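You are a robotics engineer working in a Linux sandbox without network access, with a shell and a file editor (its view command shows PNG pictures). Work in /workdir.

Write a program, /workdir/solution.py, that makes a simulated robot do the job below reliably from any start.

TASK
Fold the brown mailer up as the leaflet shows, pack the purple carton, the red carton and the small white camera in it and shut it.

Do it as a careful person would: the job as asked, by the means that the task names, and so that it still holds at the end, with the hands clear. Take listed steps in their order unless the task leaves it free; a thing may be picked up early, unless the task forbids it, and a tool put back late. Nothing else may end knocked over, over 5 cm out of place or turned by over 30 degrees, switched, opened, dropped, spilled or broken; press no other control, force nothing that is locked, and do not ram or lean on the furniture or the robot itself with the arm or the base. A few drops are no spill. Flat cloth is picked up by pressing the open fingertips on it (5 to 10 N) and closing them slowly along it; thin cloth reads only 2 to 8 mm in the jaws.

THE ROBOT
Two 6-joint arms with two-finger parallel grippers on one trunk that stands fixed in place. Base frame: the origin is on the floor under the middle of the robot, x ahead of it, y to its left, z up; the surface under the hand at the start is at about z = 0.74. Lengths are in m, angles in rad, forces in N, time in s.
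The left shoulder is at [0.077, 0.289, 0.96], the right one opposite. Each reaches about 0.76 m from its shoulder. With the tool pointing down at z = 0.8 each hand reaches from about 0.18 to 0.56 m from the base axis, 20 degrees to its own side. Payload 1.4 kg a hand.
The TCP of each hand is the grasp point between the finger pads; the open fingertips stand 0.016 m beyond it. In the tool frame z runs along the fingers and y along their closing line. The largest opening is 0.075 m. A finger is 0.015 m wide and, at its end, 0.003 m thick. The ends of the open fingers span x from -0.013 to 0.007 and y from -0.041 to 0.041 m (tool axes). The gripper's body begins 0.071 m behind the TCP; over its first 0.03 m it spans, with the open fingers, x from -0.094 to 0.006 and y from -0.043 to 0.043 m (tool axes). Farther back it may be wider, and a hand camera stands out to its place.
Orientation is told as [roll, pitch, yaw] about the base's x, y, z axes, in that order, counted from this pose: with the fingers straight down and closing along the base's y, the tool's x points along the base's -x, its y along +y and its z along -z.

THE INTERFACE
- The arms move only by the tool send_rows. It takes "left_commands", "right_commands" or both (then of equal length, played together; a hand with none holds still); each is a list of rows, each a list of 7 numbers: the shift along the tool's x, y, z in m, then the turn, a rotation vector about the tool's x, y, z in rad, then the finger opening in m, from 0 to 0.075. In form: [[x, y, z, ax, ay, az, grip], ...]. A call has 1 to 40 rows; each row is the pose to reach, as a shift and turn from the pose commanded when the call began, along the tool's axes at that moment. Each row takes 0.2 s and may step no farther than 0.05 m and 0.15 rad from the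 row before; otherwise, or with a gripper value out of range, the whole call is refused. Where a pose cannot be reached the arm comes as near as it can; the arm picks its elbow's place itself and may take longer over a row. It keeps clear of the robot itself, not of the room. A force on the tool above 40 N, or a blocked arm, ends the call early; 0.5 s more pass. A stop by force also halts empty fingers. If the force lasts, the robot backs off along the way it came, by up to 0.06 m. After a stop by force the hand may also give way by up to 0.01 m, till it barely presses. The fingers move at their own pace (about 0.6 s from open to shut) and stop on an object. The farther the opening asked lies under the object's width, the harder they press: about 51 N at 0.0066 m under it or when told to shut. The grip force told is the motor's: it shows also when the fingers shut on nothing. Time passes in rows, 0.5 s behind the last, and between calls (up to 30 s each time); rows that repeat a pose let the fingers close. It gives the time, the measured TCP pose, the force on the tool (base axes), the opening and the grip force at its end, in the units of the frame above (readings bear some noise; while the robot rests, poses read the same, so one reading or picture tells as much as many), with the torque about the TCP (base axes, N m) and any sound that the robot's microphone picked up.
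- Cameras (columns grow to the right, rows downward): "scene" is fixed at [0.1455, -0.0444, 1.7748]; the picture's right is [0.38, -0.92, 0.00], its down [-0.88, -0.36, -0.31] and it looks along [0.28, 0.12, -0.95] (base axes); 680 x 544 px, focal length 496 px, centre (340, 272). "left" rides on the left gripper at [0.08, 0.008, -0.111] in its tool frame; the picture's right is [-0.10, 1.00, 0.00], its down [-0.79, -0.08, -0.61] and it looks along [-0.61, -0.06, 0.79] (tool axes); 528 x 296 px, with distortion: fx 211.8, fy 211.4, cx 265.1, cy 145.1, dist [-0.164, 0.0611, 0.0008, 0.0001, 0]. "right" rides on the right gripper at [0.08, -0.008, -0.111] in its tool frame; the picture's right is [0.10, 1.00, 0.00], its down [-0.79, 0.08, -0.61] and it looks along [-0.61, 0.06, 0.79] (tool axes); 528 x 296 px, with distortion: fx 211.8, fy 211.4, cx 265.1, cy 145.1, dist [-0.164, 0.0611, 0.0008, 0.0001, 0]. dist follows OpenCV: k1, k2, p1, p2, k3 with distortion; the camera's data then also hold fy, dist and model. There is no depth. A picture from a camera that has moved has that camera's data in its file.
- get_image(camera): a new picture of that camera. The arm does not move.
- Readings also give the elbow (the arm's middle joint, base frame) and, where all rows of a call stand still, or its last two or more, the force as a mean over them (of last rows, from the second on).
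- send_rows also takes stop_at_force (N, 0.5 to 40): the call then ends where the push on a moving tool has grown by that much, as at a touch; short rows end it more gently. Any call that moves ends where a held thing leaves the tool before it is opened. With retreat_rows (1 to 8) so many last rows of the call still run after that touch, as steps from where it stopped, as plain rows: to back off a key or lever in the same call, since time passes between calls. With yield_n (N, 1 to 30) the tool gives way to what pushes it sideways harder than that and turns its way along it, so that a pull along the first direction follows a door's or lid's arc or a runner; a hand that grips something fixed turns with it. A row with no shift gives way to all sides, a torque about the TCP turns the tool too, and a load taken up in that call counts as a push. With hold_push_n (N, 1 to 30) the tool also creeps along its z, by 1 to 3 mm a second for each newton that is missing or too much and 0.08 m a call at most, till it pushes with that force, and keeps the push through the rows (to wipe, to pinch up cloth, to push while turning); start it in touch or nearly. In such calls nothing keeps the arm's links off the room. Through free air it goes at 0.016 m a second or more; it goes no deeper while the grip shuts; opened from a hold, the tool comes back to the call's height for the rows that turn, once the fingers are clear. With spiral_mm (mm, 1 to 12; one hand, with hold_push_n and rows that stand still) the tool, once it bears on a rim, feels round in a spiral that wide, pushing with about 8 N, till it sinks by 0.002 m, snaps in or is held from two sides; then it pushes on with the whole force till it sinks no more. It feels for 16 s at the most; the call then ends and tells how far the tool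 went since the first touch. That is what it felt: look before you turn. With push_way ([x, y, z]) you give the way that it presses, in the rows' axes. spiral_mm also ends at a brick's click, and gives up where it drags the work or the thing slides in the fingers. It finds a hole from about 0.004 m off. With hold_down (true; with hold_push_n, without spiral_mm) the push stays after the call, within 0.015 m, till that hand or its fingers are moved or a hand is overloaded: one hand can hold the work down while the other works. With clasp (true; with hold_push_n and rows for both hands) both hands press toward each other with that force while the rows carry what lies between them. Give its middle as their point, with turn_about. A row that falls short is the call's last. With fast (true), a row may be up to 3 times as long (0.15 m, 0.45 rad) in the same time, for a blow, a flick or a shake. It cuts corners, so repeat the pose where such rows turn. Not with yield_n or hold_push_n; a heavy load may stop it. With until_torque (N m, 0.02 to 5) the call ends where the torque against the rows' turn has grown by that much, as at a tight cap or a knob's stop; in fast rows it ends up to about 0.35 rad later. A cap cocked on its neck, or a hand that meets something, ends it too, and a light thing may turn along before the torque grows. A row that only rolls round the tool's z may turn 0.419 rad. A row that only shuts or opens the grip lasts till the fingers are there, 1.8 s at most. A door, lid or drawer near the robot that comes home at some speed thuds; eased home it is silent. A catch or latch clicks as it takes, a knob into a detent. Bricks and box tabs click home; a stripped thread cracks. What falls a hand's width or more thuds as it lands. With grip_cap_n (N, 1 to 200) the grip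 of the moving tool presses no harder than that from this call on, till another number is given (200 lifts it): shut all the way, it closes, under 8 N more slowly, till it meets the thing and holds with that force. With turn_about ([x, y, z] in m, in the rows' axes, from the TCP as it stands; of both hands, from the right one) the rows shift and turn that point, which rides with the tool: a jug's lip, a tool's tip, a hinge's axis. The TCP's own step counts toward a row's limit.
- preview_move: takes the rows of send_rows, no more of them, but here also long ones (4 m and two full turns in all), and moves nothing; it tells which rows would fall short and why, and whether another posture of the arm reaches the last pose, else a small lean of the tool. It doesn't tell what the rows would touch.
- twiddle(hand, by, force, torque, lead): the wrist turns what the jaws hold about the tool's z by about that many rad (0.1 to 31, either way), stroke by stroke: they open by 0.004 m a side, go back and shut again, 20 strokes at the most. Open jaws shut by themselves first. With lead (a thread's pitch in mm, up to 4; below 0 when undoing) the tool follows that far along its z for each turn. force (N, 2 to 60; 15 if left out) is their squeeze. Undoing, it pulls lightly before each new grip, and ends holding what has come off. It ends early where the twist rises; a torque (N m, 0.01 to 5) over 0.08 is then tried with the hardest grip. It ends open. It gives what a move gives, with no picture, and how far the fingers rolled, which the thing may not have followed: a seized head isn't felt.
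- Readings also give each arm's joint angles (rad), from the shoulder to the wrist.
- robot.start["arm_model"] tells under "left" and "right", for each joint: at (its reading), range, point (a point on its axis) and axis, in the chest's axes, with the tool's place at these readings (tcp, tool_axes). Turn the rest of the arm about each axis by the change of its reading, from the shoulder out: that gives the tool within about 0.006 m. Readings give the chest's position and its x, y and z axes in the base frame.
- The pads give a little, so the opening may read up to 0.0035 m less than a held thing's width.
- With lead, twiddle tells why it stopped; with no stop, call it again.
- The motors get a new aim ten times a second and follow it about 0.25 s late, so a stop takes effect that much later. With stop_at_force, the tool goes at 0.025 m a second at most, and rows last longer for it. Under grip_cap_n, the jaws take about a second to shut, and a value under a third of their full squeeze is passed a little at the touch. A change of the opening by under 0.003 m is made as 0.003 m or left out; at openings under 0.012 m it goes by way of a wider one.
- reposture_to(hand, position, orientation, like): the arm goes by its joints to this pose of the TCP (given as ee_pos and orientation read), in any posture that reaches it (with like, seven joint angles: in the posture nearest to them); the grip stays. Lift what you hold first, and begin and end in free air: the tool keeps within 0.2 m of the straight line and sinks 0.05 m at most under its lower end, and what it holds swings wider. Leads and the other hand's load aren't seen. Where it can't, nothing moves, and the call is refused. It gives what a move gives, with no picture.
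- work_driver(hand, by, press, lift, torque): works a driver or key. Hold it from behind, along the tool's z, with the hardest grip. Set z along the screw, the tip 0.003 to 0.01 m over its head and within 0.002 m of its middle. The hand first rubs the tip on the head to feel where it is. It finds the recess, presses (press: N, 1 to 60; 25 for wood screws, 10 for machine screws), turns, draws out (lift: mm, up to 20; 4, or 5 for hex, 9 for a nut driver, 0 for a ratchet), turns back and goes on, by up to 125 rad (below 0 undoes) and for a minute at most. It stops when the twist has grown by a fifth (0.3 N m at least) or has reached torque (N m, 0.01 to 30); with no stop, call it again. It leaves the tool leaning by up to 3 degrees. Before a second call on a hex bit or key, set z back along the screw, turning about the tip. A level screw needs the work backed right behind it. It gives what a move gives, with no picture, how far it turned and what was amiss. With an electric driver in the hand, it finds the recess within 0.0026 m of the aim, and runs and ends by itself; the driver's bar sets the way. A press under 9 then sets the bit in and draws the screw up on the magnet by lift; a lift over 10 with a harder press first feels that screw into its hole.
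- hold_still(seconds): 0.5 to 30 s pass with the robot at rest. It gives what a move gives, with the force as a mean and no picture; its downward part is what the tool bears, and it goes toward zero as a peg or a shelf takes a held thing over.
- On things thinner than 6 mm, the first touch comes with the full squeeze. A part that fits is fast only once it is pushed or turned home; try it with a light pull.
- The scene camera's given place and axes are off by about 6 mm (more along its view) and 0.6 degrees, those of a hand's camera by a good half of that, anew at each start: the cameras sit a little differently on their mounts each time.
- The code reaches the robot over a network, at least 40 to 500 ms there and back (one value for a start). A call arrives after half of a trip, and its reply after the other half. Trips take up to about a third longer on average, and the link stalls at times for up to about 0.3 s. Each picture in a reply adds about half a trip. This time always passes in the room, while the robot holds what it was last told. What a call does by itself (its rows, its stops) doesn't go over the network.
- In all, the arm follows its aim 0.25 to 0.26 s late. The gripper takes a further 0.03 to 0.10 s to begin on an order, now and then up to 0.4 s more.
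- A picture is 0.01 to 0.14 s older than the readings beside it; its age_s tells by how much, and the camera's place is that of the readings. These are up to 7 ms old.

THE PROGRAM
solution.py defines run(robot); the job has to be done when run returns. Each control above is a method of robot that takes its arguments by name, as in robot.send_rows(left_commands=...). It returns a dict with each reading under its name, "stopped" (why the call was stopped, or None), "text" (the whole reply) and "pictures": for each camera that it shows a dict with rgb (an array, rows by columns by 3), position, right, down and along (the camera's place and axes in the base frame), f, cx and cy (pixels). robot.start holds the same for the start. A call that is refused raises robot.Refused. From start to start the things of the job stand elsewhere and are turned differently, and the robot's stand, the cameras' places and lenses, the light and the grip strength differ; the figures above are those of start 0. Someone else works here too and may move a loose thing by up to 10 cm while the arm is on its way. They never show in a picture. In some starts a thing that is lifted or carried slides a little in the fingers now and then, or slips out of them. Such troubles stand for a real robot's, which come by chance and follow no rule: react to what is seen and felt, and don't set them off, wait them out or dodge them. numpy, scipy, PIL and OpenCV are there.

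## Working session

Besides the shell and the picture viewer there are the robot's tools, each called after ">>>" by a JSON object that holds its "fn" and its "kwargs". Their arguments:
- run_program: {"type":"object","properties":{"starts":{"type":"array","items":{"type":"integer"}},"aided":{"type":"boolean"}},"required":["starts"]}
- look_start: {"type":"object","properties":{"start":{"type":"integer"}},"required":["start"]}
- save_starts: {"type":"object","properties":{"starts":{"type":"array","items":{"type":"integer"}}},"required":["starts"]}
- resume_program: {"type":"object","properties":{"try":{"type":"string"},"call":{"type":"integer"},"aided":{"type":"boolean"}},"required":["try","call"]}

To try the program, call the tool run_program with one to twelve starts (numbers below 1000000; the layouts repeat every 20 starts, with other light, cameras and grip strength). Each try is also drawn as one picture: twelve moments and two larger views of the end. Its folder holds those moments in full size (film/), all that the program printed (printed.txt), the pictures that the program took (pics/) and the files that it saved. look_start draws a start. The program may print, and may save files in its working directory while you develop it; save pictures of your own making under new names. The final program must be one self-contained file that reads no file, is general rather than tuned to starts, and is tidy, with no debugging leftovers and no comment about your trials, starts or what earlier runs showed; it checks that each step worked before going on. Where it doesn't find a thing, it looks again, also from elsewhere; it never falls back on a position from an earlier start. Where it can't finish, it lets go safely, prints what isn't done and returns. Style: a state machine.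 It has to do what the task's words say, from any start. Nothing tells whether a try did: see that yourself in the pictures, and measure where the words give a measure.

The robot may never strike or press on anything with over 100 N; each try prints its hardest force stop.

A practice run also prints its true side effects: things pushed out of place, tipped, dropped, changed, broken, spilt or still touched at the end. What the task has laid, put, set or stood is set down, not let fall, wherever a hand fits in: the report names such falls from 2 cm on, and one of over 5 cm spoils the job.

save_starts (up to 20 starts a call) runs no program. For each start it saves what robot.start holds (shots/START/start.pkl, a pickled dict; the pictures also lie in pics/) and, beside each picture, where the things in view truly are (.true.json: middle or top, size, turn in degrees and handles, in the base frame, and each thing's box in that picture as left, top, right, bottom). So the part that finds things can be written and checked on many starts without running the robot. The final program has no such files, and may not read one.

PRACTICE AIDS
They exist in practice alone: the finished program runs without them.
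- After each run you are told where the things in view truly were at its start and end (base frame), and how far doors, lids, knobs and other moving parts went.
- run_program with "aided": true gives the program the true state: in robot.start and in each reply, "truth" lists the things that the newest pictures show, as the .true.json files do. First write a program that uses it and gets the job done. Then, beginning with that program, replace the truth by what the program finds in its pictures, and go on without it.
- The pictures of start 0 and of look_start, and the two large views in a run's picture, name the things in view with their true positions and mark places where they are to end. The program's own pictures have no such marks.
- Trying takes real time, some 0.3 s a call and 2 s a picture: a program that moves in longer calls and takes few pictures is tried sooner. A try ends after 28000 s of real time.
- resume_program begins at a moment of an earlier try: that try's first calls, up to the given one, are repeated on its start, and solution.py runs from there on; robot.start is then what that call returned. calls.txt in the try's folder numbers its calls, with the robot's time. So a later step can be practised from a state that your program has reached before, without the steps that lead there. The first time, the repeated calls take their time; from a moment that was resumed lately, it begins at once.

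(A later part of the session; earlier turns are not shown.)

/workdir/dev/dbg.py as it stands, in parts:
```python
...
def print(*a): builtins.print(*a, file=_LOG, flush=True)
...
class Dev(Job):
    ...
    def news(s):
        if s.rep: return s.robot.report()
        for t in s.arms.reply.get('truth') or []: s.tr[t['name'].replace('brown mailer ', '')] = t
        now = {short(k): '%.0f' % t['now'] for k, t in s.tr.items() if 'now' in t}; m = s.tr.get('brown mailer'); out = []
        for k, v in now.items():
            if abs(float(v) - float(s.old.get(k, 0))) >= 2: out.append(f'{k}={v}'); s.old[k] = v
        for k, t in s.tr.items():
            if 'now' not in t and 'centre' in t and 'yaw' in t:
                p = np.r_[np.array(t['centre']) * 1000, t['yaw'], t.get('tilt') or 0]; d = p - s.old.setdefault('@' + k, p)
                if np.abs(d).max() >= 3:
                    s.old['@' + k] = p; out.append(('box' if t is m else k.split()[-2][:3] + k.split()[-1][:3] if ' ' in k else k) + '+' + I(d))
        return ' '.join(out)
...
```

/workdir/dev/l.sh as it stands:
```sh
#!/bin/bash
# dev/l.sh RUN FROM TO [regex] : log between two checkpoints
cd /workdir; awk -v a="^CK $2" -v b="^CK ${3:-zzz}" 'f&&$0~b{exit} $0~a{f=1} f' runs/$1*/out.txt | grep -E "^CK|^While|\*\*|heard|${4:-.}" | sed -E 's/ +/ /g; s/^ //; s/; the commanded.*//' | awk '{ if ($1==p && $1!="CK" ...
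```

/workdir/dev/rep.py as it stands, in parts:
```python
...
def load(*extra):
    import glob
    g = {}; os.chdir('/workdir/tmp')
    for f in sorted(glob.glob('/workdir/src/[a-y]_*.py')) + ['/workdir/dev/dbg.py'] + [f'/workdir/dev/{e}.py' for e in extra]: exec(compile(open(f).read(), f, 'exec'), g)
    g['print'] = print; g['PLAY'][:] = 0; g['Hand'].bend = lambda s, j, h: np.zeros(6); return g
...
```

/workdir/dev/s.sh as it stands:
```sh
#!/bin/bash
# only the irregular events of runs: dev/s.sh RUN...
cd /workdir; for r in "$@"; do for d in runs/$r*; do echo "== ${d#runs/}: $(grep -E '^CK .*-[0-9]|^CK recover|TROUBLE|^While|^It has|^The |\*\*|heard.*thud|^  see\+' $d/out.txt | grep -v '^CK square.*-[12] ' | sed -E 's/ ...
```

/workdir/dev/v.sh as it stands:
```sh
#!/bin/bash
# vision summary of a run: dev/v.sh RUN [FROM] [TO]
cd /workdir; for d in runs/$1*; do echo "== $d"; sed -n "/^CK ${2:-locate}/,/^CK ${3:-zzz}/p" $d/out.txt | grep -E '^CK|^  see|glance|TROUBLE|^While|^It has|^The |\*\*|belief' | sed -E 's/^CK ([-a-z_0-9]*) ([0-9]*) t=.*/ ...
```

>>> {"fn": "run_program", "kwargs": {"starts": [21,22,23,25,27,28], "aided": true}}

```text
start 21: the program ran to its end; ended at 795 s after 520 calls; force stops 2, the hardest at 47 N; side effects: none; picture: runs/092_start21/film.png
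truly, at the start (base frame, m): brown mailer middle [0.402, 0.128, 0.741], turned -86.0 degrees; purple carton middle [0.52, -0.095, 0.748], turned -90.0 degrees; brown mailer inside top [0.406, 0.128, 0.743], turned -86.0 degrees; red carton middle [0.621, -0.086, 0.748], turned -74.0 degrees; small white camera middle [0.539, 0.371, 0.754], turned -100.0 degrees; brown mailer right front ear middle [0.316, -0.006, 0.741], turned to -0.0 degrees (shut 90.0, open 0.0); brown mailer right inner wall middle [0.419, -0.087, 0.741], turned to 0.0 degrees (shut 90.0, open 0.0); brown mailer right wall top middle [0.416, -0.049, 0.741], turned to 0.0 degrees (shut 90.0, open 0.0); folded red t-shirt middle [0.353, -0.258, 0.771], turned -89.0 degrees; brown mailer right outer wall middle [0.413, -0.011, 0.741], turned to 0.0 degrees (shut 90.0, open 0.0); folded yellow t-shirt middle [0.351, -0.255, 0.75], turned -91.0 degrees; brown mailer front wall middle [0.306, 0.121, 0.741], turned to 0.0 degrees (shut 90.0, open 0.0); travel bottle middle [0.495, -0.17, 0.782], turned -115.0 degrees; brown mailer left front ear middle [0.297, 0.248, 0.741], turned to -0.0 degrees (shut 90.0, open 0.0); travel bottle middle [0.495, -0.228, 0.782], turned -65.0 degrees; brown mailer left outer wall middle [0.392, 0.267, 0.741], turned to 0.0 degrees (shut 90.0, open 0.0)
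truly, at the end (base frame, m): brown mailer right wall top middle [0.398, -0.098, 0.813], turned to 87.9 degrees (shut 90.0, open 0.0); brown mailer left wall top middle [0.403, 0.102, 0.813], turned to 87.4 degrees (shut 90.0, open 0.0); brown mailer right outer wall middle [0.398, -0.102, 0.777], turned to 89.6 degrees (shut 90.0, open 0.0); brown mailer left outer wall middle [0.403, 0.105, 0.777], turned to 89.6 degrees (shut 90.0, open 0.0); brown mailer right lid wing middle [0.4, -0.09, 0.784], turned to 91.2 degrees (shut 90.0, open 0.0); brown mailer left lid wing middle [0.404, 0.093, 0.784], turned to 91.7 degrees (shut 90.0, open 0.0); brown mailer right inner wall middle [0.399, -0.095, 0.778], turned to 91.6 degrees (shut 90.0, open 0.0); brown mailer left inner wall middle [0.403, 0.098, 0.778], turned to 92.1 degrees (shut 90.0, open 0.0); folded red t-shirt middle [0.353, -0.258, 0.771], turned -89.0 degrees; folded yellow t-shirt middle [0.351, -0.255, 0.75], turned -91.0 degrees; brown mailer lid middle [0.401, 0.002, 0.81], turned to 91.2 degrees (shut 90.0, open 0.0); travel bottle middle [0.495, -0.17, 0.782], turned -115.0 degrees; brown mailer front wall middle [0.339, 0.003, 0.777], turned to 89.4 degrees (shut 90.0, open 0.0); brown mailer tuck flap middle [0.342, 0.003, 0.776], turned to 88.4 degrees (shut 90.0, open 0.0); travel bottle middle [0.495, -0.228, 0.782], turned -65.0 degrees; brown mailer back wall middle [0.462, 0.0, 0.777], turned to 91.0 degrees (shut 90.0, open 0.0)
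truly, parts that move: brown mailer right front ear turns from 90 (shut) to 0 (open) degrees: -0 at the start, -3.6 to 164.9 on the way, 89.6 at the end; brown mailer right inner wall turns from 90 (shut) to 0 (open) degrees: 0 at the start, 0 to 110.5 on the way, 91.6 at the end; brown mailer right wall top turns from 90 (shut) to 0 (open) degrees: 0 at the start, -0.8 to 98 on the way, 87.9 at the end; brown mailer right outer wall turns from 90 (shut) to 0 (open) degrees: 0 at the start, -1.3 to 90.4 on the way, 89.6 at the end; brown mailer front wall turns from 90 (shut) to 0 (open) degrees: 0 at the start, 0 to 136.4 on the way, 89.4 at the end; brown mailer left front ear turns from 90 (shut) to 0 (open) degrees: -0 at the start, -3.6 to 164.1 on the way, 89.6 at the end; brown mailer left outer wall turns from 90 (shut) to 0 (open) degrees: 0 at the start, 0 to 90.5 on the way, 89.6 at the end; brown mailer left wall top turns from 90 (shut) to 0 (open) degrees: 0 at the start, -2.8 to 91.9 on the way, 87.4 at the end
END inspect

start 22: the program ran to its end; ended at 829 s after 505 calls; force stops 0; side effects: none; picture: runs/092_start22/film.png
truly, at the start (base frame, m): brown mailer middle [0.278, 0.034, 0.741], turned -96.0 degrees; purple carton middle [0.461, -0.183, 0.748], turned -97.0 degrees; brown mailer inside top [0.281, 0.034, 0.743], turned -96.0 degrees; red carton middle [0.568, -0.168, 0.748], turned -104.0 degrees; small white camera middle [0.47, 0.239, 0.754], turned -75.0 degrees; travel bottle middle [0.445, -0.27, 0.782], turned -115.0 degrees; travel bottle middle [0.445, -0.328, 0.782], turned -65.0 degrees; travel bottle middle [0.503, -0.27, 0.782], turned -90.0 degrees; brown mailer right back ear middle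 [0.358, -0.103, 0.741], turned to 0.0 degrees (shut 90.0, open 0.0); brown mailer left outer wall middle [0.293, 0.173, 0.741], turned to 0.0 degrees (shut 90.0, open 0.0); brown mailer right inner wall middle [0.253, -0.18, 0.741], turned to 0.0 degrees (shut 90.0, open 0.0); brown mailer left wall top middle [0.297, 0.211, 0.741], turned to 0.0 degrees (shut 90.0, open 0.0); brown mailer right wall top middle [0.258, -0.142, 0.741], turned to 0.0 degrees (shut 90.0, open 0.0); brown mailer right lid wing middle [0.456, -0.105, 0.741], turned to 0.0 degrees (shut 90.0, open 0.0); folded red t-shirt middle [0.303, -0.358, 0.771], turned -89.0 degrees; brown mailer left back ear middle [0.387, 0.15, 0.741], turned to 0.0 degrees (shut 90.0, open 0.0)
truly, at the end (base frame, m): brown mailer middle [0.423, 0.002, 0.741], turned -91.0 degrees; purple carton middle [0.427, -0.032, 0.751], turned -90.0 degrees; brown mailer inside top [0.427, 0.002, 0.743], turned -91.0 degrees; red carton middle [0.484, -0.167, 0.748], turned -118.0 degrees; small white camera middle [0.543, 0.229, 0.754], turned -97.0 degrees; brown mailer right lid wing middle [0.459, -0.09, 0.874], turned to 92.5 degrees (shut 90.0, open 0.0); brown mailer right wall top middle [0.421, -0.098, 0.813], turned to 88.0 degrees (shut 90.0, open 0.0); brown mailer right outer wall middle [0.421, -0.102, 0.777], turned to 89.6 degrees (shut 90.0, open 0.0); brown mailer left wall top middle [0.425, 0.102, 0.813], turned to 88.5 degrees (shut 90.0, open 0.0); brown mailer right inner wall middle [0.421, -0.095, 0.778], turned to 91.4 degrees (shut 90.0, open 0.0); brown mailer left lid wing middle [0.463, 0.089, 0.874], turned to 98.7 degrees (shut 90.0, open 0.0); travel bottle middle [0.445, -0.27, 0.782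], turned -115.0 degrees; brown mailer left outer wall middle [0.425, 0.105, 0.777], turned to 89.6 degrees (shut 90.0, open 0.0); brown mailer left inner wall middle [0.425, 0.098, 0.778], turned to 90.9 degrees (shut 90.0, open 0.0); travel bottle middle [0.503, -0.27, 0.782], turned -90.0 degrees; brown mailer left back ear middle [0.46, 0.101, 0.776], turned to 89.6 degrees (shut 90.0, open 0.0)
truly, parts that move: brown mailer right back ear turns from 90 (shut) to 0 (open) degrees: 0 at the start, 0 to 172 on the way, 89.6 at the end; brown mailer left outer wall turns from 90 (shut) to 0 (open) degrees: 0 at the start, -1.5 to 90.4 on the way, 89.6 at the end; brown mailer right inner wall turns from 90 (shut) to 0 (open) degrees: 0 at the start, 0 to 124 on the way, 91.4 at the end; brown mailer left wall top turns from 90 (shut) to 0 (open) degrees: 0 at the start, -0.5 to 98.3 on the way, 88.5 at the end; brown mailer right wall top turns from 90 (shut) to 0 (open) degrees: 0 at the start, -0.5 to 91.5 on the way, 88 at the end; brown mailer right lid wing turns from 90 (shut) to 0 (open) degrees: 0 at the start, -3.7 to 172 on the way, 92.5 at the end; brown mailer left back ear turns from 90 (shut) to 0 (open) degrees: 0 at the start, 0 to 172 on the way, 89.6 at the end; brown mailer right outer wall turns from 90 (shut) to 0 (open) degrees: 0 at the start, 0 to 90.6 on the way, 89.6 at the end
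END pick

start 23: the program ran to its end; ended at 785 s after 476 calls; force stops 0; side effects: none; picture: runs/092_start23/film.png
truly, at the start (base frame, m): brown mailer middle [0.386, 0.123, 0.741], turned -92.0 degrees; purple carton middle [0.508, -0.096, 0.748], turned -94.0 degrees; brown mailer inside top [0.39, 0.123, 0.743], turned -92.0 degrees; red carton middle [0.643, -0.093, 0.748], turned -97.0 degrees; small white camera middle [0.534, 0.343, 0.754], turned -89.0 degrees; brown mailer right inner wall middle [0.378, -0.093, 0.741], turned to 0.0 degrees (shut 90.0, open 0.0); brown mailer right wall top middle [0.38, -0.055, 0.741], turned to 0.0 degrees (shut 90.0, open 0.0); brown mailer right outer wall middle [0.381, -0.016, 0.741], turned to 0.0 degrees (shut 90.0, open 0.0); folded red t-shirt middle [0.353, -0.258, 0.771], turned -89.0 degrees; brown mailer right front ear middle [0.286, -0.001, 0.741], turned to -0.0 degrees (shut 90.0, open 0.0); folded yellow t-shirt middle [0.351, -0.255, 0.75], turned -91.0 degrees; travel bottle middle [0.495, -0.17, 0.782], turned -115.0 degrees; brown mailer left front ear middle [0.295, 0.254, 0.741], turned to -0.0 degrees (shut 90.0, open 0.0); travel bottle middle [0.495, -0.228, 0.782], turned -65.0 degrees; brown mailer left outer wall middle [0.391, 0.262, 0.741], turned to 0.0 degrees (shut 90.0, open 0.0); brown mailer right back ear middle [0.477, -0.008, 0.741], turned to 0.0 degrees (shut 90.0, open 0.0)
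truly, at the end (base frame, m): brown mailer middle [0.426, 0.103, 0.741], turned -88.0 degrees; purple carton middle [0.488, -0.039, 0.748], turned -96.0 degrees; brown mailer inside top [0.43, 0.103, 0.743], turned -88.0 degrees; red carton middle [0.643, -0.093, 0.748], turned -97.0 degrees; small white camera middle [0.534, 0.343, 0.754], turned -89.0 degrees; brown mailer right lid wing middle [0.467, 0.016, 0.873], turned to 98.3 degrees (shut 90.0, open 0.0); brown mailer right wall top middle [0.429, 0.003, 0.813], turned to 89.4 degrees (shut 90.0, open 0.0); brown mailer left lid wing middle [0.462, 0.192, 0.873], turned to 98.3 degrees (shut 90.0, open 0.0); brown mailer left wall top middle [0.424, 0.203, 0.813], turned to 89.0 degrees (shut 90.0, open 0.0); brown mailer right outer wall middle [0.429, 0.0, 0.777], turned to 89.6 degrees (shut 90.0, open 0.0); brown mailer right inner wall middle [0.429, 0.007, 0.778], turned to 90.0 degrees (shut 90.0, open 0.0); brown mailer left outer wall middle [0.424, 0.207, 0.777], turned to 89.6 degrees (shut 90.0, open 0.0); brown mailer left inner wall middle [0.424, 0.199, 0.778], turned to 90.4 degrees (shut 90.0, open 0.0); brown mailer front wall middle [0.365, 0.101, 0.777], turned to 90.4 degrees (shut 90.0, open 0.0); brown mailer lid middle [0.49, 0.105, 0.872], turned to -0.8 degrees (shut 90.0, open 0.0); travel bottle middle [0.495, -0.17, 0.782], turned -115.0 degrees
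truly, parts that move: brown mailer right inner wall turns from 90 (shut) to 0 (open) degrees: 0 at the start, 0 to 103.9 on the way, 90 at the end; brown mailer right wall top turns from 90 (shut) to 0 (open) degrees: 0 at the start, -0.7 to 98.7 on the way, 89.4 at the end; brown mailer right outer wall turns from 90 (shut) to 0 (open) degrees: 0 at the start, 0 to 90.5 on the way, 89.6 at the end; brown mailer right front ear turns from 90 (shut) to 0 (open) degrees: -0 at the start, -12.2 to 164.2 on the way, 89.6 at the end; brown mailer left front ear turns from 90 (shut) to 0 (open) degrees: -0 at the start, -12.2 to 164.3 on the way, 89.6 at the end; brown mailer left outer wall turns from 90 (shut) to 0 (open) degrees: 0 at the start, 0 to 90.6 on the way, 89.6 at the end; brown mailer right back ear turns from 90 (shut) to 0 (open) degrees: 0 at the start, 0 to 172 on the way, 89.5 at the end; brown mailer front wall turns from 90 (shut) to 0 (open) degrees: 0 at the start, 0 to 140.9 on the way, 90.4 at the end
END count_in

start 25: the program ran to its end; ended at 835 s after 489 calls; force stops 0; side effects: none; picture: runs/092_start25/film.png
truly, at the start (base frame, m): brown mailer middle [0.325, -0.016, 0.741], turned -83.0 degrees; purple carton middle [0.483, -0.228, 0.748], turned -103.0 degrees; brown mailer inside top [0.329, -0.016, 0.743], turned -83.0 degrees; red carton middle [0.621, -0.241, 0.748], turned -83.0 degrees; small white camera middle [0.533, 0.232, 0.754], turned -87.0 degrees; brown mailer left outer wall middle [0.308, 0.121, 0.741], turned to 0.0 degrees (shut 90.0, open 0.0); brown mailer left wall top middle [0.303, 0.16, 0.741], turned to 0.0 degrees (shut 90.0, open 0.0); brown mailer left inner wall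 middle [0.298, 0.198, 0.741], turned to 0.0 degrees (shut 90.0, open 0.0); brown mailer left back ear middle [0.404, 0.122, 0.741], turned to 0.0 degrees (shut 90.0, open 0.0); brown mailer left front ear middle [0.214, 0.098, 0.741], turned to -0.0 degrees (shut 90.0, open 0.0); brown mailer right inner wall middle [0.353, -0.231, 0.741], turned to 0.0 degrees (shut 90.0, open 0.0); brown mailer right wall top middle [0.348, -0.193, 0.741], turned to 0.0 degrees (shut 90.0, open 0.0); brown mailer right outer wall middle [0.343, -0.154, 0.741], turned to 0.0 degrees (shut 90.0, open 0.0); brown mailer right front ear middle [0.247, -0.155, 0.741], turned to -0.0 degrees (shut 90.0, open 0.0); brown mailer back wall middle [0.422, -0.004, 0.741], turned to -0.0 degrees (shut 90.0, open 0.0); brown mailer front wall middle [0.229, -0.029, 0.741], turned to 0.0 degrees (shut 90.0, open 0.0)
truly, at the end (base frame, m): brown mailer right wall top middle [0.399, -0.107, 0.813], turned to 83.2 degrees (shut 90.0, open 0.0); brown mailer left wall top middle [0.41, 0.093, 0.813], turned to 89.0 degrees (shut 90.0, open 0.0); brown mailer right front ear middle [0.364, -0.105, 0.776], turned to 89.6 degrees (shut 90.0, open 0.0); brown mailer right outer wall middle [0.398, -0.11, 0.777], turned to 89.7 degrees (shut 90.0, open 0.0); brown mailer right lid wing middle [0.4, -0.098, 0.784], turned to 91.1 degrees (shut 90.0, open 0.0); brown mailer right inner wall middle [0.399, -0.103, 0.778], turned to 96.2 degrees (shut 90.0, open 0.0); brown mailer left outer wall middle [0.41, 0.096, 0.777], turned to 89.6 degrees (shut 90.0, open 0.0); brown mailer left lid wing middle [0.411, 0.084, 0.784], turned to 91.7 degrees (shut 90.0, open 0.0); brown mailer left inner wall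 middle [0.41, 0.089, 0.778], turned to 90.4 degrees (shut 90.0, open 0.0); brown mailer lid middle [0.405, -0.007, 0.81], turned to 91.2 degrees (shut 90.0, open 0.0); brown mailer front wall middle [0.343, -0.003, 0.777], turned to 89.3 degrees (shut 90.0, open 0.0); brown mailer tuck flap middle [0.346, -0.003, 0.776], turned to 88.4 degrees (shut 90.0, open 0.0); brown mailer back wall middle [0.465, -0.01, 0.777], turned to 91.0 degrees (shut 90.0, open 0.0); travel bottle middle [0.495, -0.32, 0.782], turned -115.0 degrees; teal t-shirt middle [0.374, 0.393, 0.775], its own corners (two of the hem, then the upper outer ends) [[0.367, 0.466, 0.746], [0.351, 0.438, 0.745], [0.39, 0.334, 0.748], [0.334, 0.489, 0.745]], the middle of its top edge [0.39, 0.442, 0.788], 20% lying open; folded red t-shirt middle [0.353, -0.408, 0.771], turned -89.0 degrees
truly, parts that move: brown mailer left outer wall turns from 90 (shut) to 0 (open) degrees: 0 at the start, -0.8 to 90.4 on the way, 89.6 at the end; brown mailer left wall top turns from 90 (shut) to 0 (open) degrees: 0 at the start, -0.6 to 98.8 on the way, 89 at the end; brown mailer left inner wall turns from 90 (shut) to 0 (open) degrees: 0 at the start, 0 to 104.4 on the way, 90.4 at the end; brown mailer left back ear turns from 90 (shut) to 0 (open) degrees: 0 at the start, 0 to 172 on the way, 89.6 at the end; brown mailer left front ear turns from 90 (shut) to 0 (open) degrees: -0 at the start, -10.6 to 164.8 on the way, 89.6 at the end; brown mailer right inner wall turns from 90 (shut) to 0 (open) degrees: 0 at the start, 0 to 125.1 on the way, 96.2 at the end; brown mailer right wall top turns from 90 (shut) to 0 (open) degrees: 0 at the start, -0.6 to 85.9 on the way, 83.2 at the end; brown mailer right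 outer wall turns from 90 (shut) to 0 (open) degrees: 0 at the start, -0.8 to 90.6 on the way, 89.7 at the end
END inspect

start 27: the program ran to its end; ended at 757 s after 484 calls; force stops 0; side effects: none; picture: runs/092_start27/film.png
truly, at the start (base frame, m): brown mailer middle [0.314, -0.009, 0.741], turned -104.0 degrees; purple carton middle [0.52, -0.245, 0.748], turned -90.0 degrees; brown mailer inside top [0.318, -0.01, 0.743], turned -104.0 degrees; red carton middle [0.638, -0.212, 0.748], turned -94.0 degrees; small white camera middle [0.527, 0.215, 0.754], turned -93.0 degrees; brown mailer right back ear middle [0.376, -0.156, 0.741], turned to 0.0 degrees (shut 90.0, open 0.0); brown mailer right wall top middle [0.271, -0.182, 0.741], turned to 0.0 degrees (shut 90.0, open 0.0); brown mailer right outer wall middle [0.28, -0.144, 0.741], turned to 0.0 degrees (shut 90.0, open 0.0); brown mailer right inner wall middle [0.261, -0.219, 0.741], turned to 0.0 degrees (shut 90.0, open 0.0); brown mailer front wall middle [0.22, 0.014, 0.741], turned to 0.0 degrees (shut 90.0, open 0.0); brown mailer right lid wing middle [0.472, -0.171, 0.741], turned to 0.0 degrees (shut 90.0, open 0.0); brown mailer left front ear middle [0.252, 0.138, 0.741], turned to -0.0 degrees (shut 90.0, open 0.0); brown mailer left outer wall middle [0.348, 0.125, 0.741], turned to 0.0 degrees (shut 90.0, open 0.0); travel bottle middle [0.495, -0.32, 0.782], turned -115.0 degrees; brown mailer right front ear middle [0.19, -0.11, 0.741], turned to -0.0 degrees (shut 90.0, open 0.0); brown mailer back wall middle [0.408, -0.033, 0.741], turned to -0.0 degrees (shut 90.0, open 0.0)
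truly, at the end (base frame, m): brown mailer right wall top middle [0.394, -0.11, 0.813], turned to 90.4 degrees (shut 90.0, open 0.0); brown mailer left wall top middle [0.415, 0.089, 0.813], turned to 88.0 degrees (shut 90.0, open 0.0); brown mailer right front ear middle [0.36, -0.106, 0.776], turned to 89.6 degrees (shut 90.0, open 0.0); brown mailer right outer wall middle [0.394, -0.113, 0.777], turned to 89.6 degrees (shut 90.0, open 0.0); brown mailer right lid wing middle [0.396, -0.1, 0.784], turned to 94.0 degrees (shut 90.0, open 0.0); brown mailer left outer wall middle [0.415, 0.093, 0.777], turned to 89.6 degrees (shut 90.0, open 0.0); brown mailer left lid wing middle [0.415, 0.081, 0.784], turned to 89.7 degrees (shut 90.0, open 0.0); brown mailer right inner wall middle [0.394, -0.106, 0.777], turned to 89.1 degrees (shut 90.0, open 0.0); brown mailer left inner wall middle [0.414, 0.086, 0.778], turned to 91.4 degrees (shut 90.0, open 0.0); brown mailer lid middle [0.405, -0.01, 0.81], turned to 91.2 degrees (shut 90.0, open 0.0); brown mailer front wall middle [0.343, -0.004, 0.777], turned to 89.3 degrees (shut 90.0, open 0.0); brown mailer tuck flap middle [0.346, -0.004, 0.776], turned to 88.5 degrees (shut 90.0, open 0.0); brown mailer back wall middle [0.465, -0.017, 0.777], turned to 91.0 degrees (shut 90.0, open 0.0); travel bottle middle [0.495, -0.32, 0.782], turned -115.0 degrees; teal t-shirt middle [0.374, 0.393, 0.775], its own corners (two of the hem, then the upper outer ends) [[0.367, 0.466, 0.746], [0.351, 0.438, 0.745], [0.39, 0.334, 0.748], [0.334, 0.489, 0.745]], the middle of its top edge [0.39, 0.442, 0.788], 20% lying open; folded red t-shirt middle [0.353, -0.408, 0.771], turned -89.0 degrees
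truly, parts that move: brown mailer right back ear turns from 90 (shut) to 0 (open) degrees: 0 at the start, 0 to 172 on the way, 89.6 at the end; brown mailer right wall top turns from 90 (shut) to 0 (open) degrees: 0 at the start, -0.5 to 93.3 on the way, 90.4 at the end; brown mailer right outer wall turns from 90 (shut) to 0 (open) degrees: 0 at the start, -0.6 to 90.5 on the way, 89.6 at the end; brown mailer right inner wall turns from 90 (shut) to 0 (open) degrees: 0 at the start, 0 to 114.1 on the way, 89.1 at the end; brown mailer front wall turns from 90 (shut) to 0 (open) degrees: 0 at the start, 0 to 139.8 on the way, 89.3 at the end; brown mailer right lid wing turns from 90 (shut) to 0 (open) degrees: 0 at the start, -3.7 to 172 on the way, 94 at the end; brown mailer left front ear turns from 90 (shut) to 0 (open) degrees: -0 at the start, -10 to 165.2 on the way, 89.6 at the end; brown mailer left outer wall turns from 90 (shut) to 0 (open) degrees: 0 at the start, -0.5 to 90.4 on the way, 89.6 at the end
END inspect

start 28: the program ran to its end; ended at 914 s after 489 calls; force stops 0; side effects: none; picture: runs/092_start28/film.png
truly, at the start (base frame, m): brown mailer middle [0.334, 0.05, 0.741], turned -90.0 degrees; purple carton middle [0.536, -0.157, 0.748], turned -86.0 degrees; brown mailer inside top [0.338, 0.05, 0.743], turned -90.0 degrees; red carton middle [0.661, -0.133, 0.748], turned -118.0 degrees; small white camera middle [0.477, 0.287, 0.754], turned -95.0 degrees; folded red t-shirt middle [0.353, -0.308, 0.771], turned -89.0 degrees; brown mailer left outer wall middle [0.333, 0.189, 0.741], turned to 0.0 degrees (shut 90.0, open 0.0); brown mailer left front ear middle [0.237, 0.177, 0.741], turned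 to -0.0 degrees (shut 90.0, open 0.0); brown mailer left wall top middle [0.333, 0.228, 0.741], turned to 0.0 degrees (shut 90.0, open 0.0); folded yellow t-shirt middle [0.351, -0.305, 0.75], turned -91.0 degrees; travel bottle middle [0.495, -0.336, 0.782], turned -90.0 degrees; brown mailer left inner wall middle [0.332, 0.266, 0.741], turned to 0.0 degrees (shut 90.0, open 0.0); brown mailer front wall middle [0.237, 0.049, 0.741], turned to 0.0 degrees (shut 90.0, open 0.0); brown mailer left back ear middle [0.429, 0.178, 0.741], turned to 0.0 degrees (shut 90.0, open 0.0); travel bottle middle [0.553, -0.336, 0.782], turned -65.0 degrees; travel bottle middle [0.495, -0.278, 0.782], turned -65.0 degrees
truly, at the end (base frame, m): brown mailer middle [0.422, 0.042, 0.741], turned -90.0 degrees; purple carton middle [0.427, 0.008, 0.751], turned -84.0 degrees; brown mailer inside top [0.426, 0.042, 0.743], turned -90.0 degrees; red carton middle [0.482, -0.125, 0.748], turned -138.0 degrees; small white camera middle [0.501, 0.289, 0.754], turned -89.0 degrees; brown mailer right lid wing middle [0.458, -0.05, 0.873], turned to 90.9 degrees (shut 90.0, open 0.0); brown mailer right wall top middle [0.421, -0.058, 0.813], turned to 88.9 degrees (shut 90.0, open 0.0); brown mailer left wall top middle [0.423, 0.142, 0.813], turned to 88.9 degrees (shut 90.0, open 0.0); brown mailer left lid wing middle [0.46, 0.129, 0.873], turned to 99.1 degrees (shut 90.0, open 0.0); brown mailer right outer wall middle [0.421, -0.062, 0.777], turned to 89.6 degrees (shut 90.0, open 0.0); brown mailer right inner wall middle [0.421, -0.055, 0.778], turned to 90.5 degrees (shut 90.0, open 0.0); brown mailer left outer wall middle [0.423, 0.145, 0.777], turned to 89.6 degrees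 (shut 90.0, open 0.0); travel bottle middle [0.495, -0.22, 0.782], turned -115.0 degrees; brown mailer left inner wall middle [0.423, 0.138, 0.778], turned to 90.5 degrees (shut 90.0, open 0.0); brown mailer left back ear middle [0.457, 0.142, 0.776], turned to 89.6 degrees (shut 90.0, open 0.0); travel bottle middle [0.553, -0.22, 0.782], turned -90.0 degrees
truly, parts that move: brown mailer left outer wall turns from 90 (shut) to 0 (open) degrees: 0 at the start, -0.3 to 90.4 on the way, 89.6 at the end; brown mailer left front ear turns from 90 (shut) to 0 (open) degrees: -0 at the start, -13.2 to 165 on the way, 89.6 at the end; brown mailer left wall top turns from 90 (shut) to 0 (open) degrees: 0 at the start, -0.5 to 91.5 on the way, 88.9 at the end; brown mailer left inner wall turns from 90 (shut) to 0 (open) degrees: 0 at the start, 0 to 114.9 on the way, 90.5 at the end; brown mailer front wall turns from 90 (shut) to 0 (open) degrees: 0 at the start, 0 to 141.3 on the way, 90.5 at the end; brown mailer left back ear turns from 90 (shut) to 0 (open) degrees: 0 at the start, 0 to 172 on the way, 89.6 at the end; brown mailer right wall top turns from 90 (shut) to 0 (open) degrees: 0 at the start, -3.1 to 89.7 on the way, 88.9 at the end; brown mailer right outer wall turns from 90 (shut) to 0 (open) degrees: 0 at the start, 0 to 90.4 on the way, 89.6 at the end
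END pick
```

```bash
cd /workdir && sed -i "s/| grep -v '^CK square.\*-\[12\] '/| grep -v '^CK square.*-[12] \\\\|held thing left'/" dev/s.sh; dev/s.sh 092; for s in 22 23 28; do dev/v.sh 092_start$s move_out | cut -c1-1500; done
```

```text
== 092_start21:  * 72 stopped in row 3 (left hand): the force on the tool passed its limit at 40 N (the readings are from after the |back_ear_r-1@191| * 267 stopped in row 2 (left hand): the force on the tool passed its limit at 47 N (the readings are from after the |ears_in_l-1@326|pick_r2-1@425|DONE t=782
== 092_start22: make_room_r-1@118|ears_in_r-1@318|pick_r3-1@385|pick_r2-1@417|pick_r2-2@429|pick_r2-3@441|pick_r2-4@453|pick_r2-5@465|pick_r2-6@477|pick_r2-7@489|It has not been possible to pick up a thing that is to be packed. Not done: pack the red carton, pack the small white ca t=809
== 092_start23: ears_in_r-1@266|ears_in_l-1@302|! pick up a thing that is to be packed: the purple carton is out of reach.|recover_r@369|pick_r3-1@378|! pick up a thing that is to be packed: the purple carton is out of reach.|recover_r-1@383|count_in_r3-1@389|pick_r3-2@392|! pick up a thing that is to be packed: the purple carton is out of reach.|recover_r-2@397|count_in_r3-2@403|pick_r3-3@406|! pick up a thing that is to be packed: the purple carton is out of reach.|recover_r-3@411|count_in_r3-3@417|pick_r3-4@420|! pick up a thing that is to be packed: the purple carton is out of reach.|recover_r-4@423|count_in_r3-4@429|pick_r3-5@432|! pick up a thing that is to be packed: the purple carton is out of reach.|recover_r-5@437|count_in_r3-5@443|pick_r3-6@446|! pick up a thing that is to be packed: the purple carton is out of reach.|recover_r-6@449|count_in_r3-6@455|pick_r3-7@458|! pick up a thing that is to be packed: the purple carton is out of reach.|recover_r-7@463|count_in_r3-7@469|It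 has not been possible to pick up a thing that is to be packed. Not done: pack the purple carton, pack the red carton, t=775
== 092_start25: make_room_r-1@113|ears_in_r-1@309|pick_r3-1@374|pick_r2-1@406|DONE t=820
== 092_start27: ears_in_l-1@268|ears_in_r-1@307|pick_r3-1@371|inspect_l-1@478|DONE t=746
== 092_start28: ears_in_l-1@224|ears_in_r-1@283|ears_in_l-2@319|pick_r2-1@412|pick_r2-2@423|pick_r2-3@437|pick_r2-4@449|pick_r2-5@459|pick_r2-6@465|pick_r2-7@475|It has not been possible to pick up a thing that is to be packed. Not done: pack the red carton, pack the small white ca t=893
== runs/092_start22
move_out_r@318 m21 [1 1 -0] wing_r@324 m1 [3 -1 -0] rwing:100/98 m5 [3 1 -0] wing_l@348 m4 [4 2 0] lwing:99/99 m4 [3 0 -0] pick_r3@373  pur q68 [53 216] e[6 -1 -2]  pur q92 [52 215] e[5 -0 -1]  pur q87 [49 216] e[2 -3 -1] pick_r3-1@385  pur q73 [63 173] e[3 -2 -1]  pur q96 [64 173] e[4 -2 0]  pur q92 [61 173] e[1 -2 -1] place_r3@395 m2 [2 1 -0] m5 [2 -1 -1] count_in_r3@404 pick_r2@407  red q91 [218 188] e[2 -1 -0]  red q83 [217 187] e[2 -1 -0] pick_r2-1@417  red q69 [63 172] e[3 -2 0]  red q93 [64 172] e[4 -2 -0]  red q91 [61 170] e[-0 -2 -0] pick_r2-2@429  red q71 [66 170] e[3 -1 0]  red q92 [66 170] e[3 -1 -0]  red q90 [64 169] e[1 -1 -0] pick_r2-3@441  red q73 [67 170] e[4 -1 1]  red q93 [67 171] e[4 -2 -0]  red q88 [63 169] e[0 -1 -0] pick_r2-4@453  red q72 [66 170] e[4 -1 -0]  red q92 [66 170] e[4 -1 -0]  red q91 [63 169] e[1 -1 -0] pick_r2-5@465  red q74 [67 170] e[4 -1 -0]  red q93 [65 169] e[3 -1 -0]  red q89 [63 168] e[0 -1 -0] pick_r2-6@477  red q70 [66 169] e[5 -1 1]  red q94 [65 169] e[3 -2 -0]  red q89 [63 168] e[1 -2 -0] pick_r2-7@489  red q73 [66 169] e[4 -1 1]  red q94 [66 169] e[5 -1 -0]  red q92 [63 168] e[1 -1 -0] It has not been possible to pick up a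 thing that is to be packed. Not done: pack the red carton, pack the small white camera, shut
== runs/092_start23
move_out_l@302 m20 [3 -0 1] wing_l@308 m3 [2 -1 -0] lwing:99/98 m3 [-0 0 0] wing_r@333 m6 [2 -1 0] rwing:116/98 m3 [2 0 -0] pick_l3@357  pur q79 [82 202] e[7 0 -0]  pur q89 [74 192] e[15 -26 3]  pur q79 [61 148] e[6 -3 -1] pick_r3@364  pur q74 [62 145] e[6 0 -3]  pur q99 [62 144] e[6 1 -1] While trying to pick up a thing that is to be packed: the purple carton is out of reach. recover_r@369 m2 [1 -1 -0] count_in_r3@375 pick_r3-1@378  pur q74 [59 143] e[2 0 -3]  pur q99 [63 143] e[6 1 -1] While trying to pick up a thing that is to be packed: the purple carton is out of reach. recover_r-1@383 m3 [2 -2 -0] count_in_r3-1@389 pick_r3-2@392  pur q73 [62 142] e[5 0 -3]  pur q99 [60 142] e[3 0 -1] While trying to pick up a thing that is to be packed: the purple carton is out of reach. recover_r-2@397 m2 [2 -2 -1] count_in_r3-2@403 pick_r3-3@406  pur q73 [62 142] e[5 -0 -2]  pur q99 [61 142] e[4 0 -2] While trying to pick up a thing that is to be packed: the purple carton is out of reach. recover_r-3@411 m2 [1 -1 -1] count_in_r3-3@417 pick_r3-4@420  pur q76 [62 142] e[5 0 -3] While trying to pick up a thing that is to be packed: the purple carton is out of reach. recover_r-4@423 m2 [1 -1 -0] count_in_r3-4@429 pick_r3-5@432  pur q74 [60 143] e[4 0 -3]  pur q98 [62 143] e[5 0 -2] While trying to pick up a thing that is to be packed: the purple carton is out of reach. recover_r-5@437 m1 [1 -1 -0] count_in_r3-5@443 pick_r3-6@446  pur q77 [62 143] e[6 0 -3] While trying to pick up a thing 
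== runs/092_start28
move_out_l@319 m20 [1 -2 0] wing_l@325 m4 [1 -0 0] lwing:102/99 m3 [1 -1 -0] wing_r@349 m4 [2 -2 1] rwing:100/99 m5 [1 -0 0] pick_l3@375  pur q96 [116 200] e[1 -2 -1]  pur q91 [117 199] e[1 -2 -0] pick_r3@385  pur q76 [70 170] e[5 -3 -1]  pur q91 [65 170] e[1 -2 0] place_r3@393 m3 [1 1 1] m6 [0 -3 -1] count_in_r3@402 pick_r2@405  red q87 [245 170] e[4 -1 4]  red q85 [244 168] e[2 0 1]  red q85 [244 168] e[2 0 1] pick_r2-1@412  red q84 [244 172] e[4 -2 3]  red q92 [245 167] e[2 2 -1]  red q93 [244 167] e[1 2 0] pick_r2-2@423  red q73 [65 166] e[3 0 -2]  red q91 [65 167] e[4 -0 -1]  red q73 [60 162] e[-4 -0 0]  red q88 [64 166] e[2 -1 -1]  red q88 [64 166] e[2 -1 -1] pick_r2-3@437  red q74 [67 168] e[6 -0 2]  red q92 [66 168] e[5 -0 0]  red q88 [64 166] e[2 -1 -1] pick_r2-4@449  red q77 [66 168] e[5 0 0]  red q88 [64 166] e[2 0 -1] pick_r2-5@459  red q77 [67 167] e[4 0 -2]  red q48 [66 169] e[5 -2 18] pick_r2-6@465  red q76 [68 167] e[5 1 0]  red q87 [66 165] e[2 0 0] pick_r2-7@475  red q77 [66 168] e[6 -0 1]  red q86 [64 165] e[2 0 1] It has not been possible to pick up a thing that is to be packed. Not done: pack the red carton, pack the small white camera, shut
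```

```bash
cd /workdir && dev/l.sh 092_start22 pick_r2 pick_r2-3 . 2200; echo; dev/l.sh 092_start28 'pick_r2 ' pick_r2-3 . 2400; echo; python3 - <<'P'
import pickle,numpy as np
for s in (22,23,28):
    c=pickle.load(open(f'runs/092_start{s}/ck_pick_r3-1.pkl' if s!=28 else 'runs/092_start28/ck_pick_r2-1.pkl','rb'))['cell']; print(s,c['lane'],c['box'][:2,3])
P
```

```text
CK pick_r2 407 t=706|pick 408 l[-30 185 118] e[-1 -1 -3] w72.0 F0|find 409 r[50 185 150] e[-3 3 -2] w72.0 F-1 trabot+[58 0 0 25 0]|glance red q91 [218 188] e[2 -1 -0]|drag 411 r[198 180 61] e[-1 0 3] w0.0 F1 trabot+[0 -58 0 -25 0]|glance red q83 [217 187] e[2 -1 -0]|drag 413 r[218 188 17] e[-1 1 4] w0.0 F6 trabot+[-58 58 0 0 0]|414 r[218 170 17] e[-1 1 2] w0.0 F5 redcar+[3 10 0 4 0] trabot+[58 -58 0 0 0]|415 r[60 170 17] e[1 -1 3] w0.0 F6 redcar+[-156 11 0 0 0] trabot+[-58 58 0 0 0]|416 r[60 170 17] e[2 -1 4] w0.0 F-0|417 r[44 170 102] e[-1 -2 -0] w0.0 F-2
pick_r2-1 417 t=721|pick 418 l[-30 185 118] e[0 -2 -2] w72.0 F0|glance red q69 [63 172] e[3 -2 0]|find 421 r[20 205 150] e[0 -1 -1] w72.0 F-1 trabot+[58 0 0 25 0]|glance red q93 [64 172] e[4 -2 -0]|drag 423 r[43 172 61] e[-2 0 -1] w0.0 F1|glance red q91 [61 170] e[-0 -2 -0]|drag 425 r[64 172 17] e[-1 0 2] w0.0 F9 trabot+[-58 0 0 -25 0]|426 r[64 170 17] e[-1 1 2] w0.0 F7|427 r[60 170 17] e[2 1 2] w0.0 F5|428 r[60 170 17] e[3 1 3] w0.0 F2|429 r[44 170 102] e[1 1 -1] w0.0 F-1
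pick_r2-2 429 t=736|pick 430 l[-30 185 118] e[1 -2 -2] w72.0 F-0|find 431 r[50 185 150] e[-1 3 -3] w72.3 F-2 trabot+[58 0 0 25 0]|glance red q71 [66 170] e[3 -1 0]|red q92 [66 170] e[3 -1 -0]|drag 435 r[44 170 61] e[-2 -0 -1] w0.0 F1|glance red q90 [64 169] e[1 -1 -0]|drag 437 r[66 170 17] e[-4 2 2] w0.0 F11 trabot+[-58 0 0 -25 0]|438 r[66 170 17] e[-4 2 2] w0.0 F10|439 r[60 170 17] e[0 2 2] w0.0 F5|440 r[60 170 17] e[2 2 4] w0.0 F-0|441 r[44 170 102] e[0 1 -0] w0.0 F-2

CK pick_r2 405 t=787|pick 406 l[-30 185 118] e[-2 0 -3] w72.4 F0|find 407 r[50 185 150] e[1 -1 -2] w72.1 F-1 trabot+[-58 0 0 -25 0]|glance red q87 [245 170] e[4 -1 4]|take 409 r[-38 11 57] e[-2 4 -3] w69.0 F0 trabot+[58 -58 0 0 0]|glance red q85 [244 168] e[2 0 1]|red q85 [244 168] e[2 0 1]|take 412 r[-53 15 107] e[-2 2 -8] w69.0 F-2 
pick_r2-1 412 t=798|pick 413 l[-30 185 118] e[-0 -1 -2] w72.4 F-0|find 414 r[50 185 150] e[-4 -1 -5] w72.1 F-1 trabot+[-58 58 0 0 0]|glance red q84 [244 172] e[4 -2 3]|drag 416 r[224 179 61] e[0 -1 3] w0.0 F2 trabot+[0 -58 0 50 0]|glance red q92 [245 167] e[2 2 -1]|red q93 [244 167] e[1 2 0]|drag 419 r[244 172 17] e[-2 -0 4] w0.0 F8 trabot+[0 58 0 -50 0]|420 r[244 170 17] e[-2 1 3] w0.0 F9|421 r[60 170 17] e[0 -2 3] w0.0 F6 redcar+[-179 7 0 -19 0] trabot+[58 0 0 25 0]|422 r[60 170 17] e[2 -2 4] w0.0 F-1|423 r[44 170 102] e[1 -0 0] w0.0 F-1 trabot+[-58 0 0 -25 0]
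pick_r2-2 423 t=817|pick 424 l[-30 185 118] e[0 -1 -2] w72.4 F1|glance red q73 [65 166] e[3 0 -2]|red q91 [65 167] e[4 -0 -1]|drag 429 r[44 167 61] e[-2 2 -3] w0.0 F1|glance red q73 [60 162] e[-4 -0 0]|red q88 [64 166] e[2 -1 -1]|red q88 [64 166] e[2 -1 -1]|drag 433 r[65 167 17] e[-4 1 3] w0.0 F10 trabot+[58 0 0 25 0]|434 r[65 170 17] e[-4 -1 3] w0.0 F8|435 r[60 170 17] e[-0 -2 2] w0.0 F6|436 r[60 170 17] e[1 -2 4] w0.0 F2|437 r[44 170 102] e[-1 -2 -2] w0.0 F-1 trabot+[-58 0 0 -25 0]

22 0.018912475243709783 [ 0.4234752  -0.00077942]
23 0.11638040565123957 [0.42074088 0.09802352]
28 0.07546671579168453 [0.41765626 0.04965568]
```

```bash
cd /workdir && sed -i "s/if 'now' not in t and 'centre' in t and 'yaw' in t:/if (k == 'brown mailer' or k in [x.name for x in THINGS]) and 'yaw' in t:/" dev/dbg.py; for s in 21 22 23 25 27 28; do echo $s $(grep -A3 '^CK ears_in' runs/092_start$s/out.txt | grep '^  see' | sed 's/ m[0-9].*//; s/see//' | paste -sd'|') $(grep 'see flap' runs/092_start$s/out.txt | sed 's/see flap//') ; done; cat > dev/p.sh <<'P'
#!/bin/bash
# prise: width after each squeeze / rock; lock: pecks till the click
cd /workdir; python3 - "$@" <<'Q'
import sys,glob,re
for d in sorted(sum((glob.glob('runs/%s*'%r) for r in sys.argv[1:]),[])):
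    out=''; st=''
    for l in open(d+'/out.txt'):
        if l.startswith('CK'):
            st=l.split()[1]
            if st.startswith(('crease','front_wall','side_lock')): out+=' | '+st.replace('crease_side','S').replace('front_wall','F').replace('side_lock','L')
        m=re.match(r' +prise \d+ \S+ \S+ \S+ e\[(.*)\] w(\S+)',l)
        if m and float(m[2])<73: out+=' %.0f'%float(m[2])
        m=re.match(r' +lock_side .* F(-?\d+) T(\S+) v(\S+)',l)
        if m and int(m[1])>17: out+=' %.0f/%s'%(float(m[2]),m[3])
        if 'click' in l and st.startswith('side_'): out+=' *'
    print(d[5:],out)
Q
P
dev/p.sh 092; dev/l.sh 092_start21 side_over_l side_lock . 700;  dev/l.sh 092_start21 clamp ears_in . 900; dev/l.sh 092_start27 inspect zzz . 900
```

```text
21 lFE:92/92 lBE:98/99| rFE:92/89 rBE:92/89 [26] q0.26 [24] q0.28
22 rFE:92/92 rBE:100/99| lFE:90/90 lBE:88/90 [24] q0.17 [32] q0.33
23 lFE:88/92 lBE:95/99| rFE:86/91 rBE:89/90| rFE:91/92 rBE:89/90 [31] q0.31 [25] q0.27
25 rFE:95/93 rBE:101/99| lFE:92/90 lBE:90/90 [32] q0.23 [30] q0.29
27 rFE:93/92 rBE:99/98| lFE:85/89 lBE:88/90| lFE:92/92 lBE:87/90 [32] q0.27 [23] q0.24
28 lFE:73/74 lBE:92/94| lFE:97/98 lBE:95/94| rFE:85/90 rBE:88/90| rFE:92/92 rBE:89/90 [24] q0.28 [30] q0.27
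092_start21  | S_l 68 67 66 66 | F_l 62 62 72 70 | S_r 61 50 67 66 67 65 | L_l * 92/97.0 91/95.8 | L_r 73/96.9 73/96.9 74/96.9 74/97.0 * 80/97.0 88/96.5
092_start22  | S_r 64 64 68 66 | F_r 69 69 68 67 | S_l 68 67 67 66 | L_r 64/96.9 68/97.0 * 92/97.0 91/95.9 | L_l 76/96.9 79/97.0 * 80/97.0
092_start23  | S_l 68 67 66 66 | F_l 61 48 63 63 69 67 | S_r 64 49 68 67 66 65 | L_l * 91/97.0 92/96.5 | L_r 79/97.0 * 80/97.0
092_start25  | S_r 66 65 67 66 | F_r 71 70 67 67 | S_l 68 67 67 65 | L_r * 82/96.9 | L_l 77/97.0 79/97.0 * 80/97.0
092_start27  | S_r 67 67 67 66 | F_r 68 67 70 68 | S_l 59 49 67 66 70 68 | L_r * 92/96.9 92/95.8 | L_l 69/95.6 * 80/96.9
092_start28  | S_l 67 66 68 66 | F_l 69 69 68 67 | S_r 71 70 68 68 | L_l 68/97.0 69/97.0 69/95.8 69/97.0 71/96.4 * 91/97.0 91/95.7 | L_r * 1/32.4 1/32.4
CK side_over_l 260 t=400|roll_side 261 l[-10 125 106] e[-1 -5 -0] w12.0 F0 louter=74 lT=6 linner=20|262 l[-10 96 89] e[-3 -4 2] w23.6 F5 louter=90 lT=16 linner=26|drive 263 l[-10 91 85] e[-4 -6 -3] w23.9 F6 lT=52|264 l[-10 86 78] e[-3 -2 -1] w24.0 F12 lT=66|265 l[-8 57 77] e[-5 1 1] w50.3 F2|266 l[-4 57 60] e[-9 1 17] w50.3 F26|** STOP 267 stopped in row 2 (left hand): the force on the tool passed its limit at 47 N (the readings are from after the|drive 270 l[2 60 44] e[-6 -5 -3] w46.7 F3 rFE=94 lT=68 rBE=94 back=90 linner=70|271 l[14 72 32] e[-11 -3 -5] w30.9 F2 lBE=95 linner=90|272 l[29 90 27] e[-11 -4 -6] w15.2 F2 lBE=91 linner=106 box+[7 -1 0 -2 0]
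CK clamp_r 229 t=351|clamp_ears 230 r[-5 93 38] e[-1 -1 1] w54.0 F1|pinch 232 r[-5 93 26] e[-1 -2 -3] w4.0 F1 rFE=99|233 r[-5 93 26] e[-1 -2 -3] w4.0 F1|clamp_ears 234 r[-1 93 19] e[-4 -1 -1] w3.7 F5 front=81|235 r[3 94 12] e[-3 -0 -4] w3.5 F8 front=91|236 r[4 94 9] e[-4 -0 -3] w3.4 F13 rBE=97|pinch 237 r[4 94 9] e[-4 -0 -3] w3.4 F14|clamp 238 r[2 96 9] e[-3 -4 -3] w3.4 F16|leave_ear 239 l[24 108 54] e[-3 1 -3] w15.9 F-2 rFE=97 lBE=79 lW=-5|240 l[10 98 105] e[-0 1 1] w29.9 F-2 lBE=99 lW=-1 box+[4 2 0 -1 0]|see front:92/92 back:92/91 m10 [-0 3 0] # 
CK inspect_l 465 t=720|inspect 466 l[-55 150 135] e[-3 1 -1] w75.1 F0|see lid:84/91 m17 [-1 2 0] #|inspect 472 r[4 45 91] e[-2 1 -1] w0.0 F2|press_lid 473 r[3 45 82] e[-9 6 -9] w0.0 F7|474 r[3 45 79] e[-9 6 -7] w0.0 F8|475 r[3 45 76] e[-7 5 -4] w0.0 F9|476 r[2 45 73] e[-7 5 -2] w0.0 F10|477 r[2 45 73] e[-8 5 -2] w0.0 F13|478 r[2 45 146] e[-2 -1 3] w0.0 F-2
inspect_l-1 478 t=746|inspect 479 l[-55 150 135] e[-2 2 -0] w75.1 F0|see lid:94/91 m3 [0 1 0] #|The mailer is folded up, packed and shut.
```

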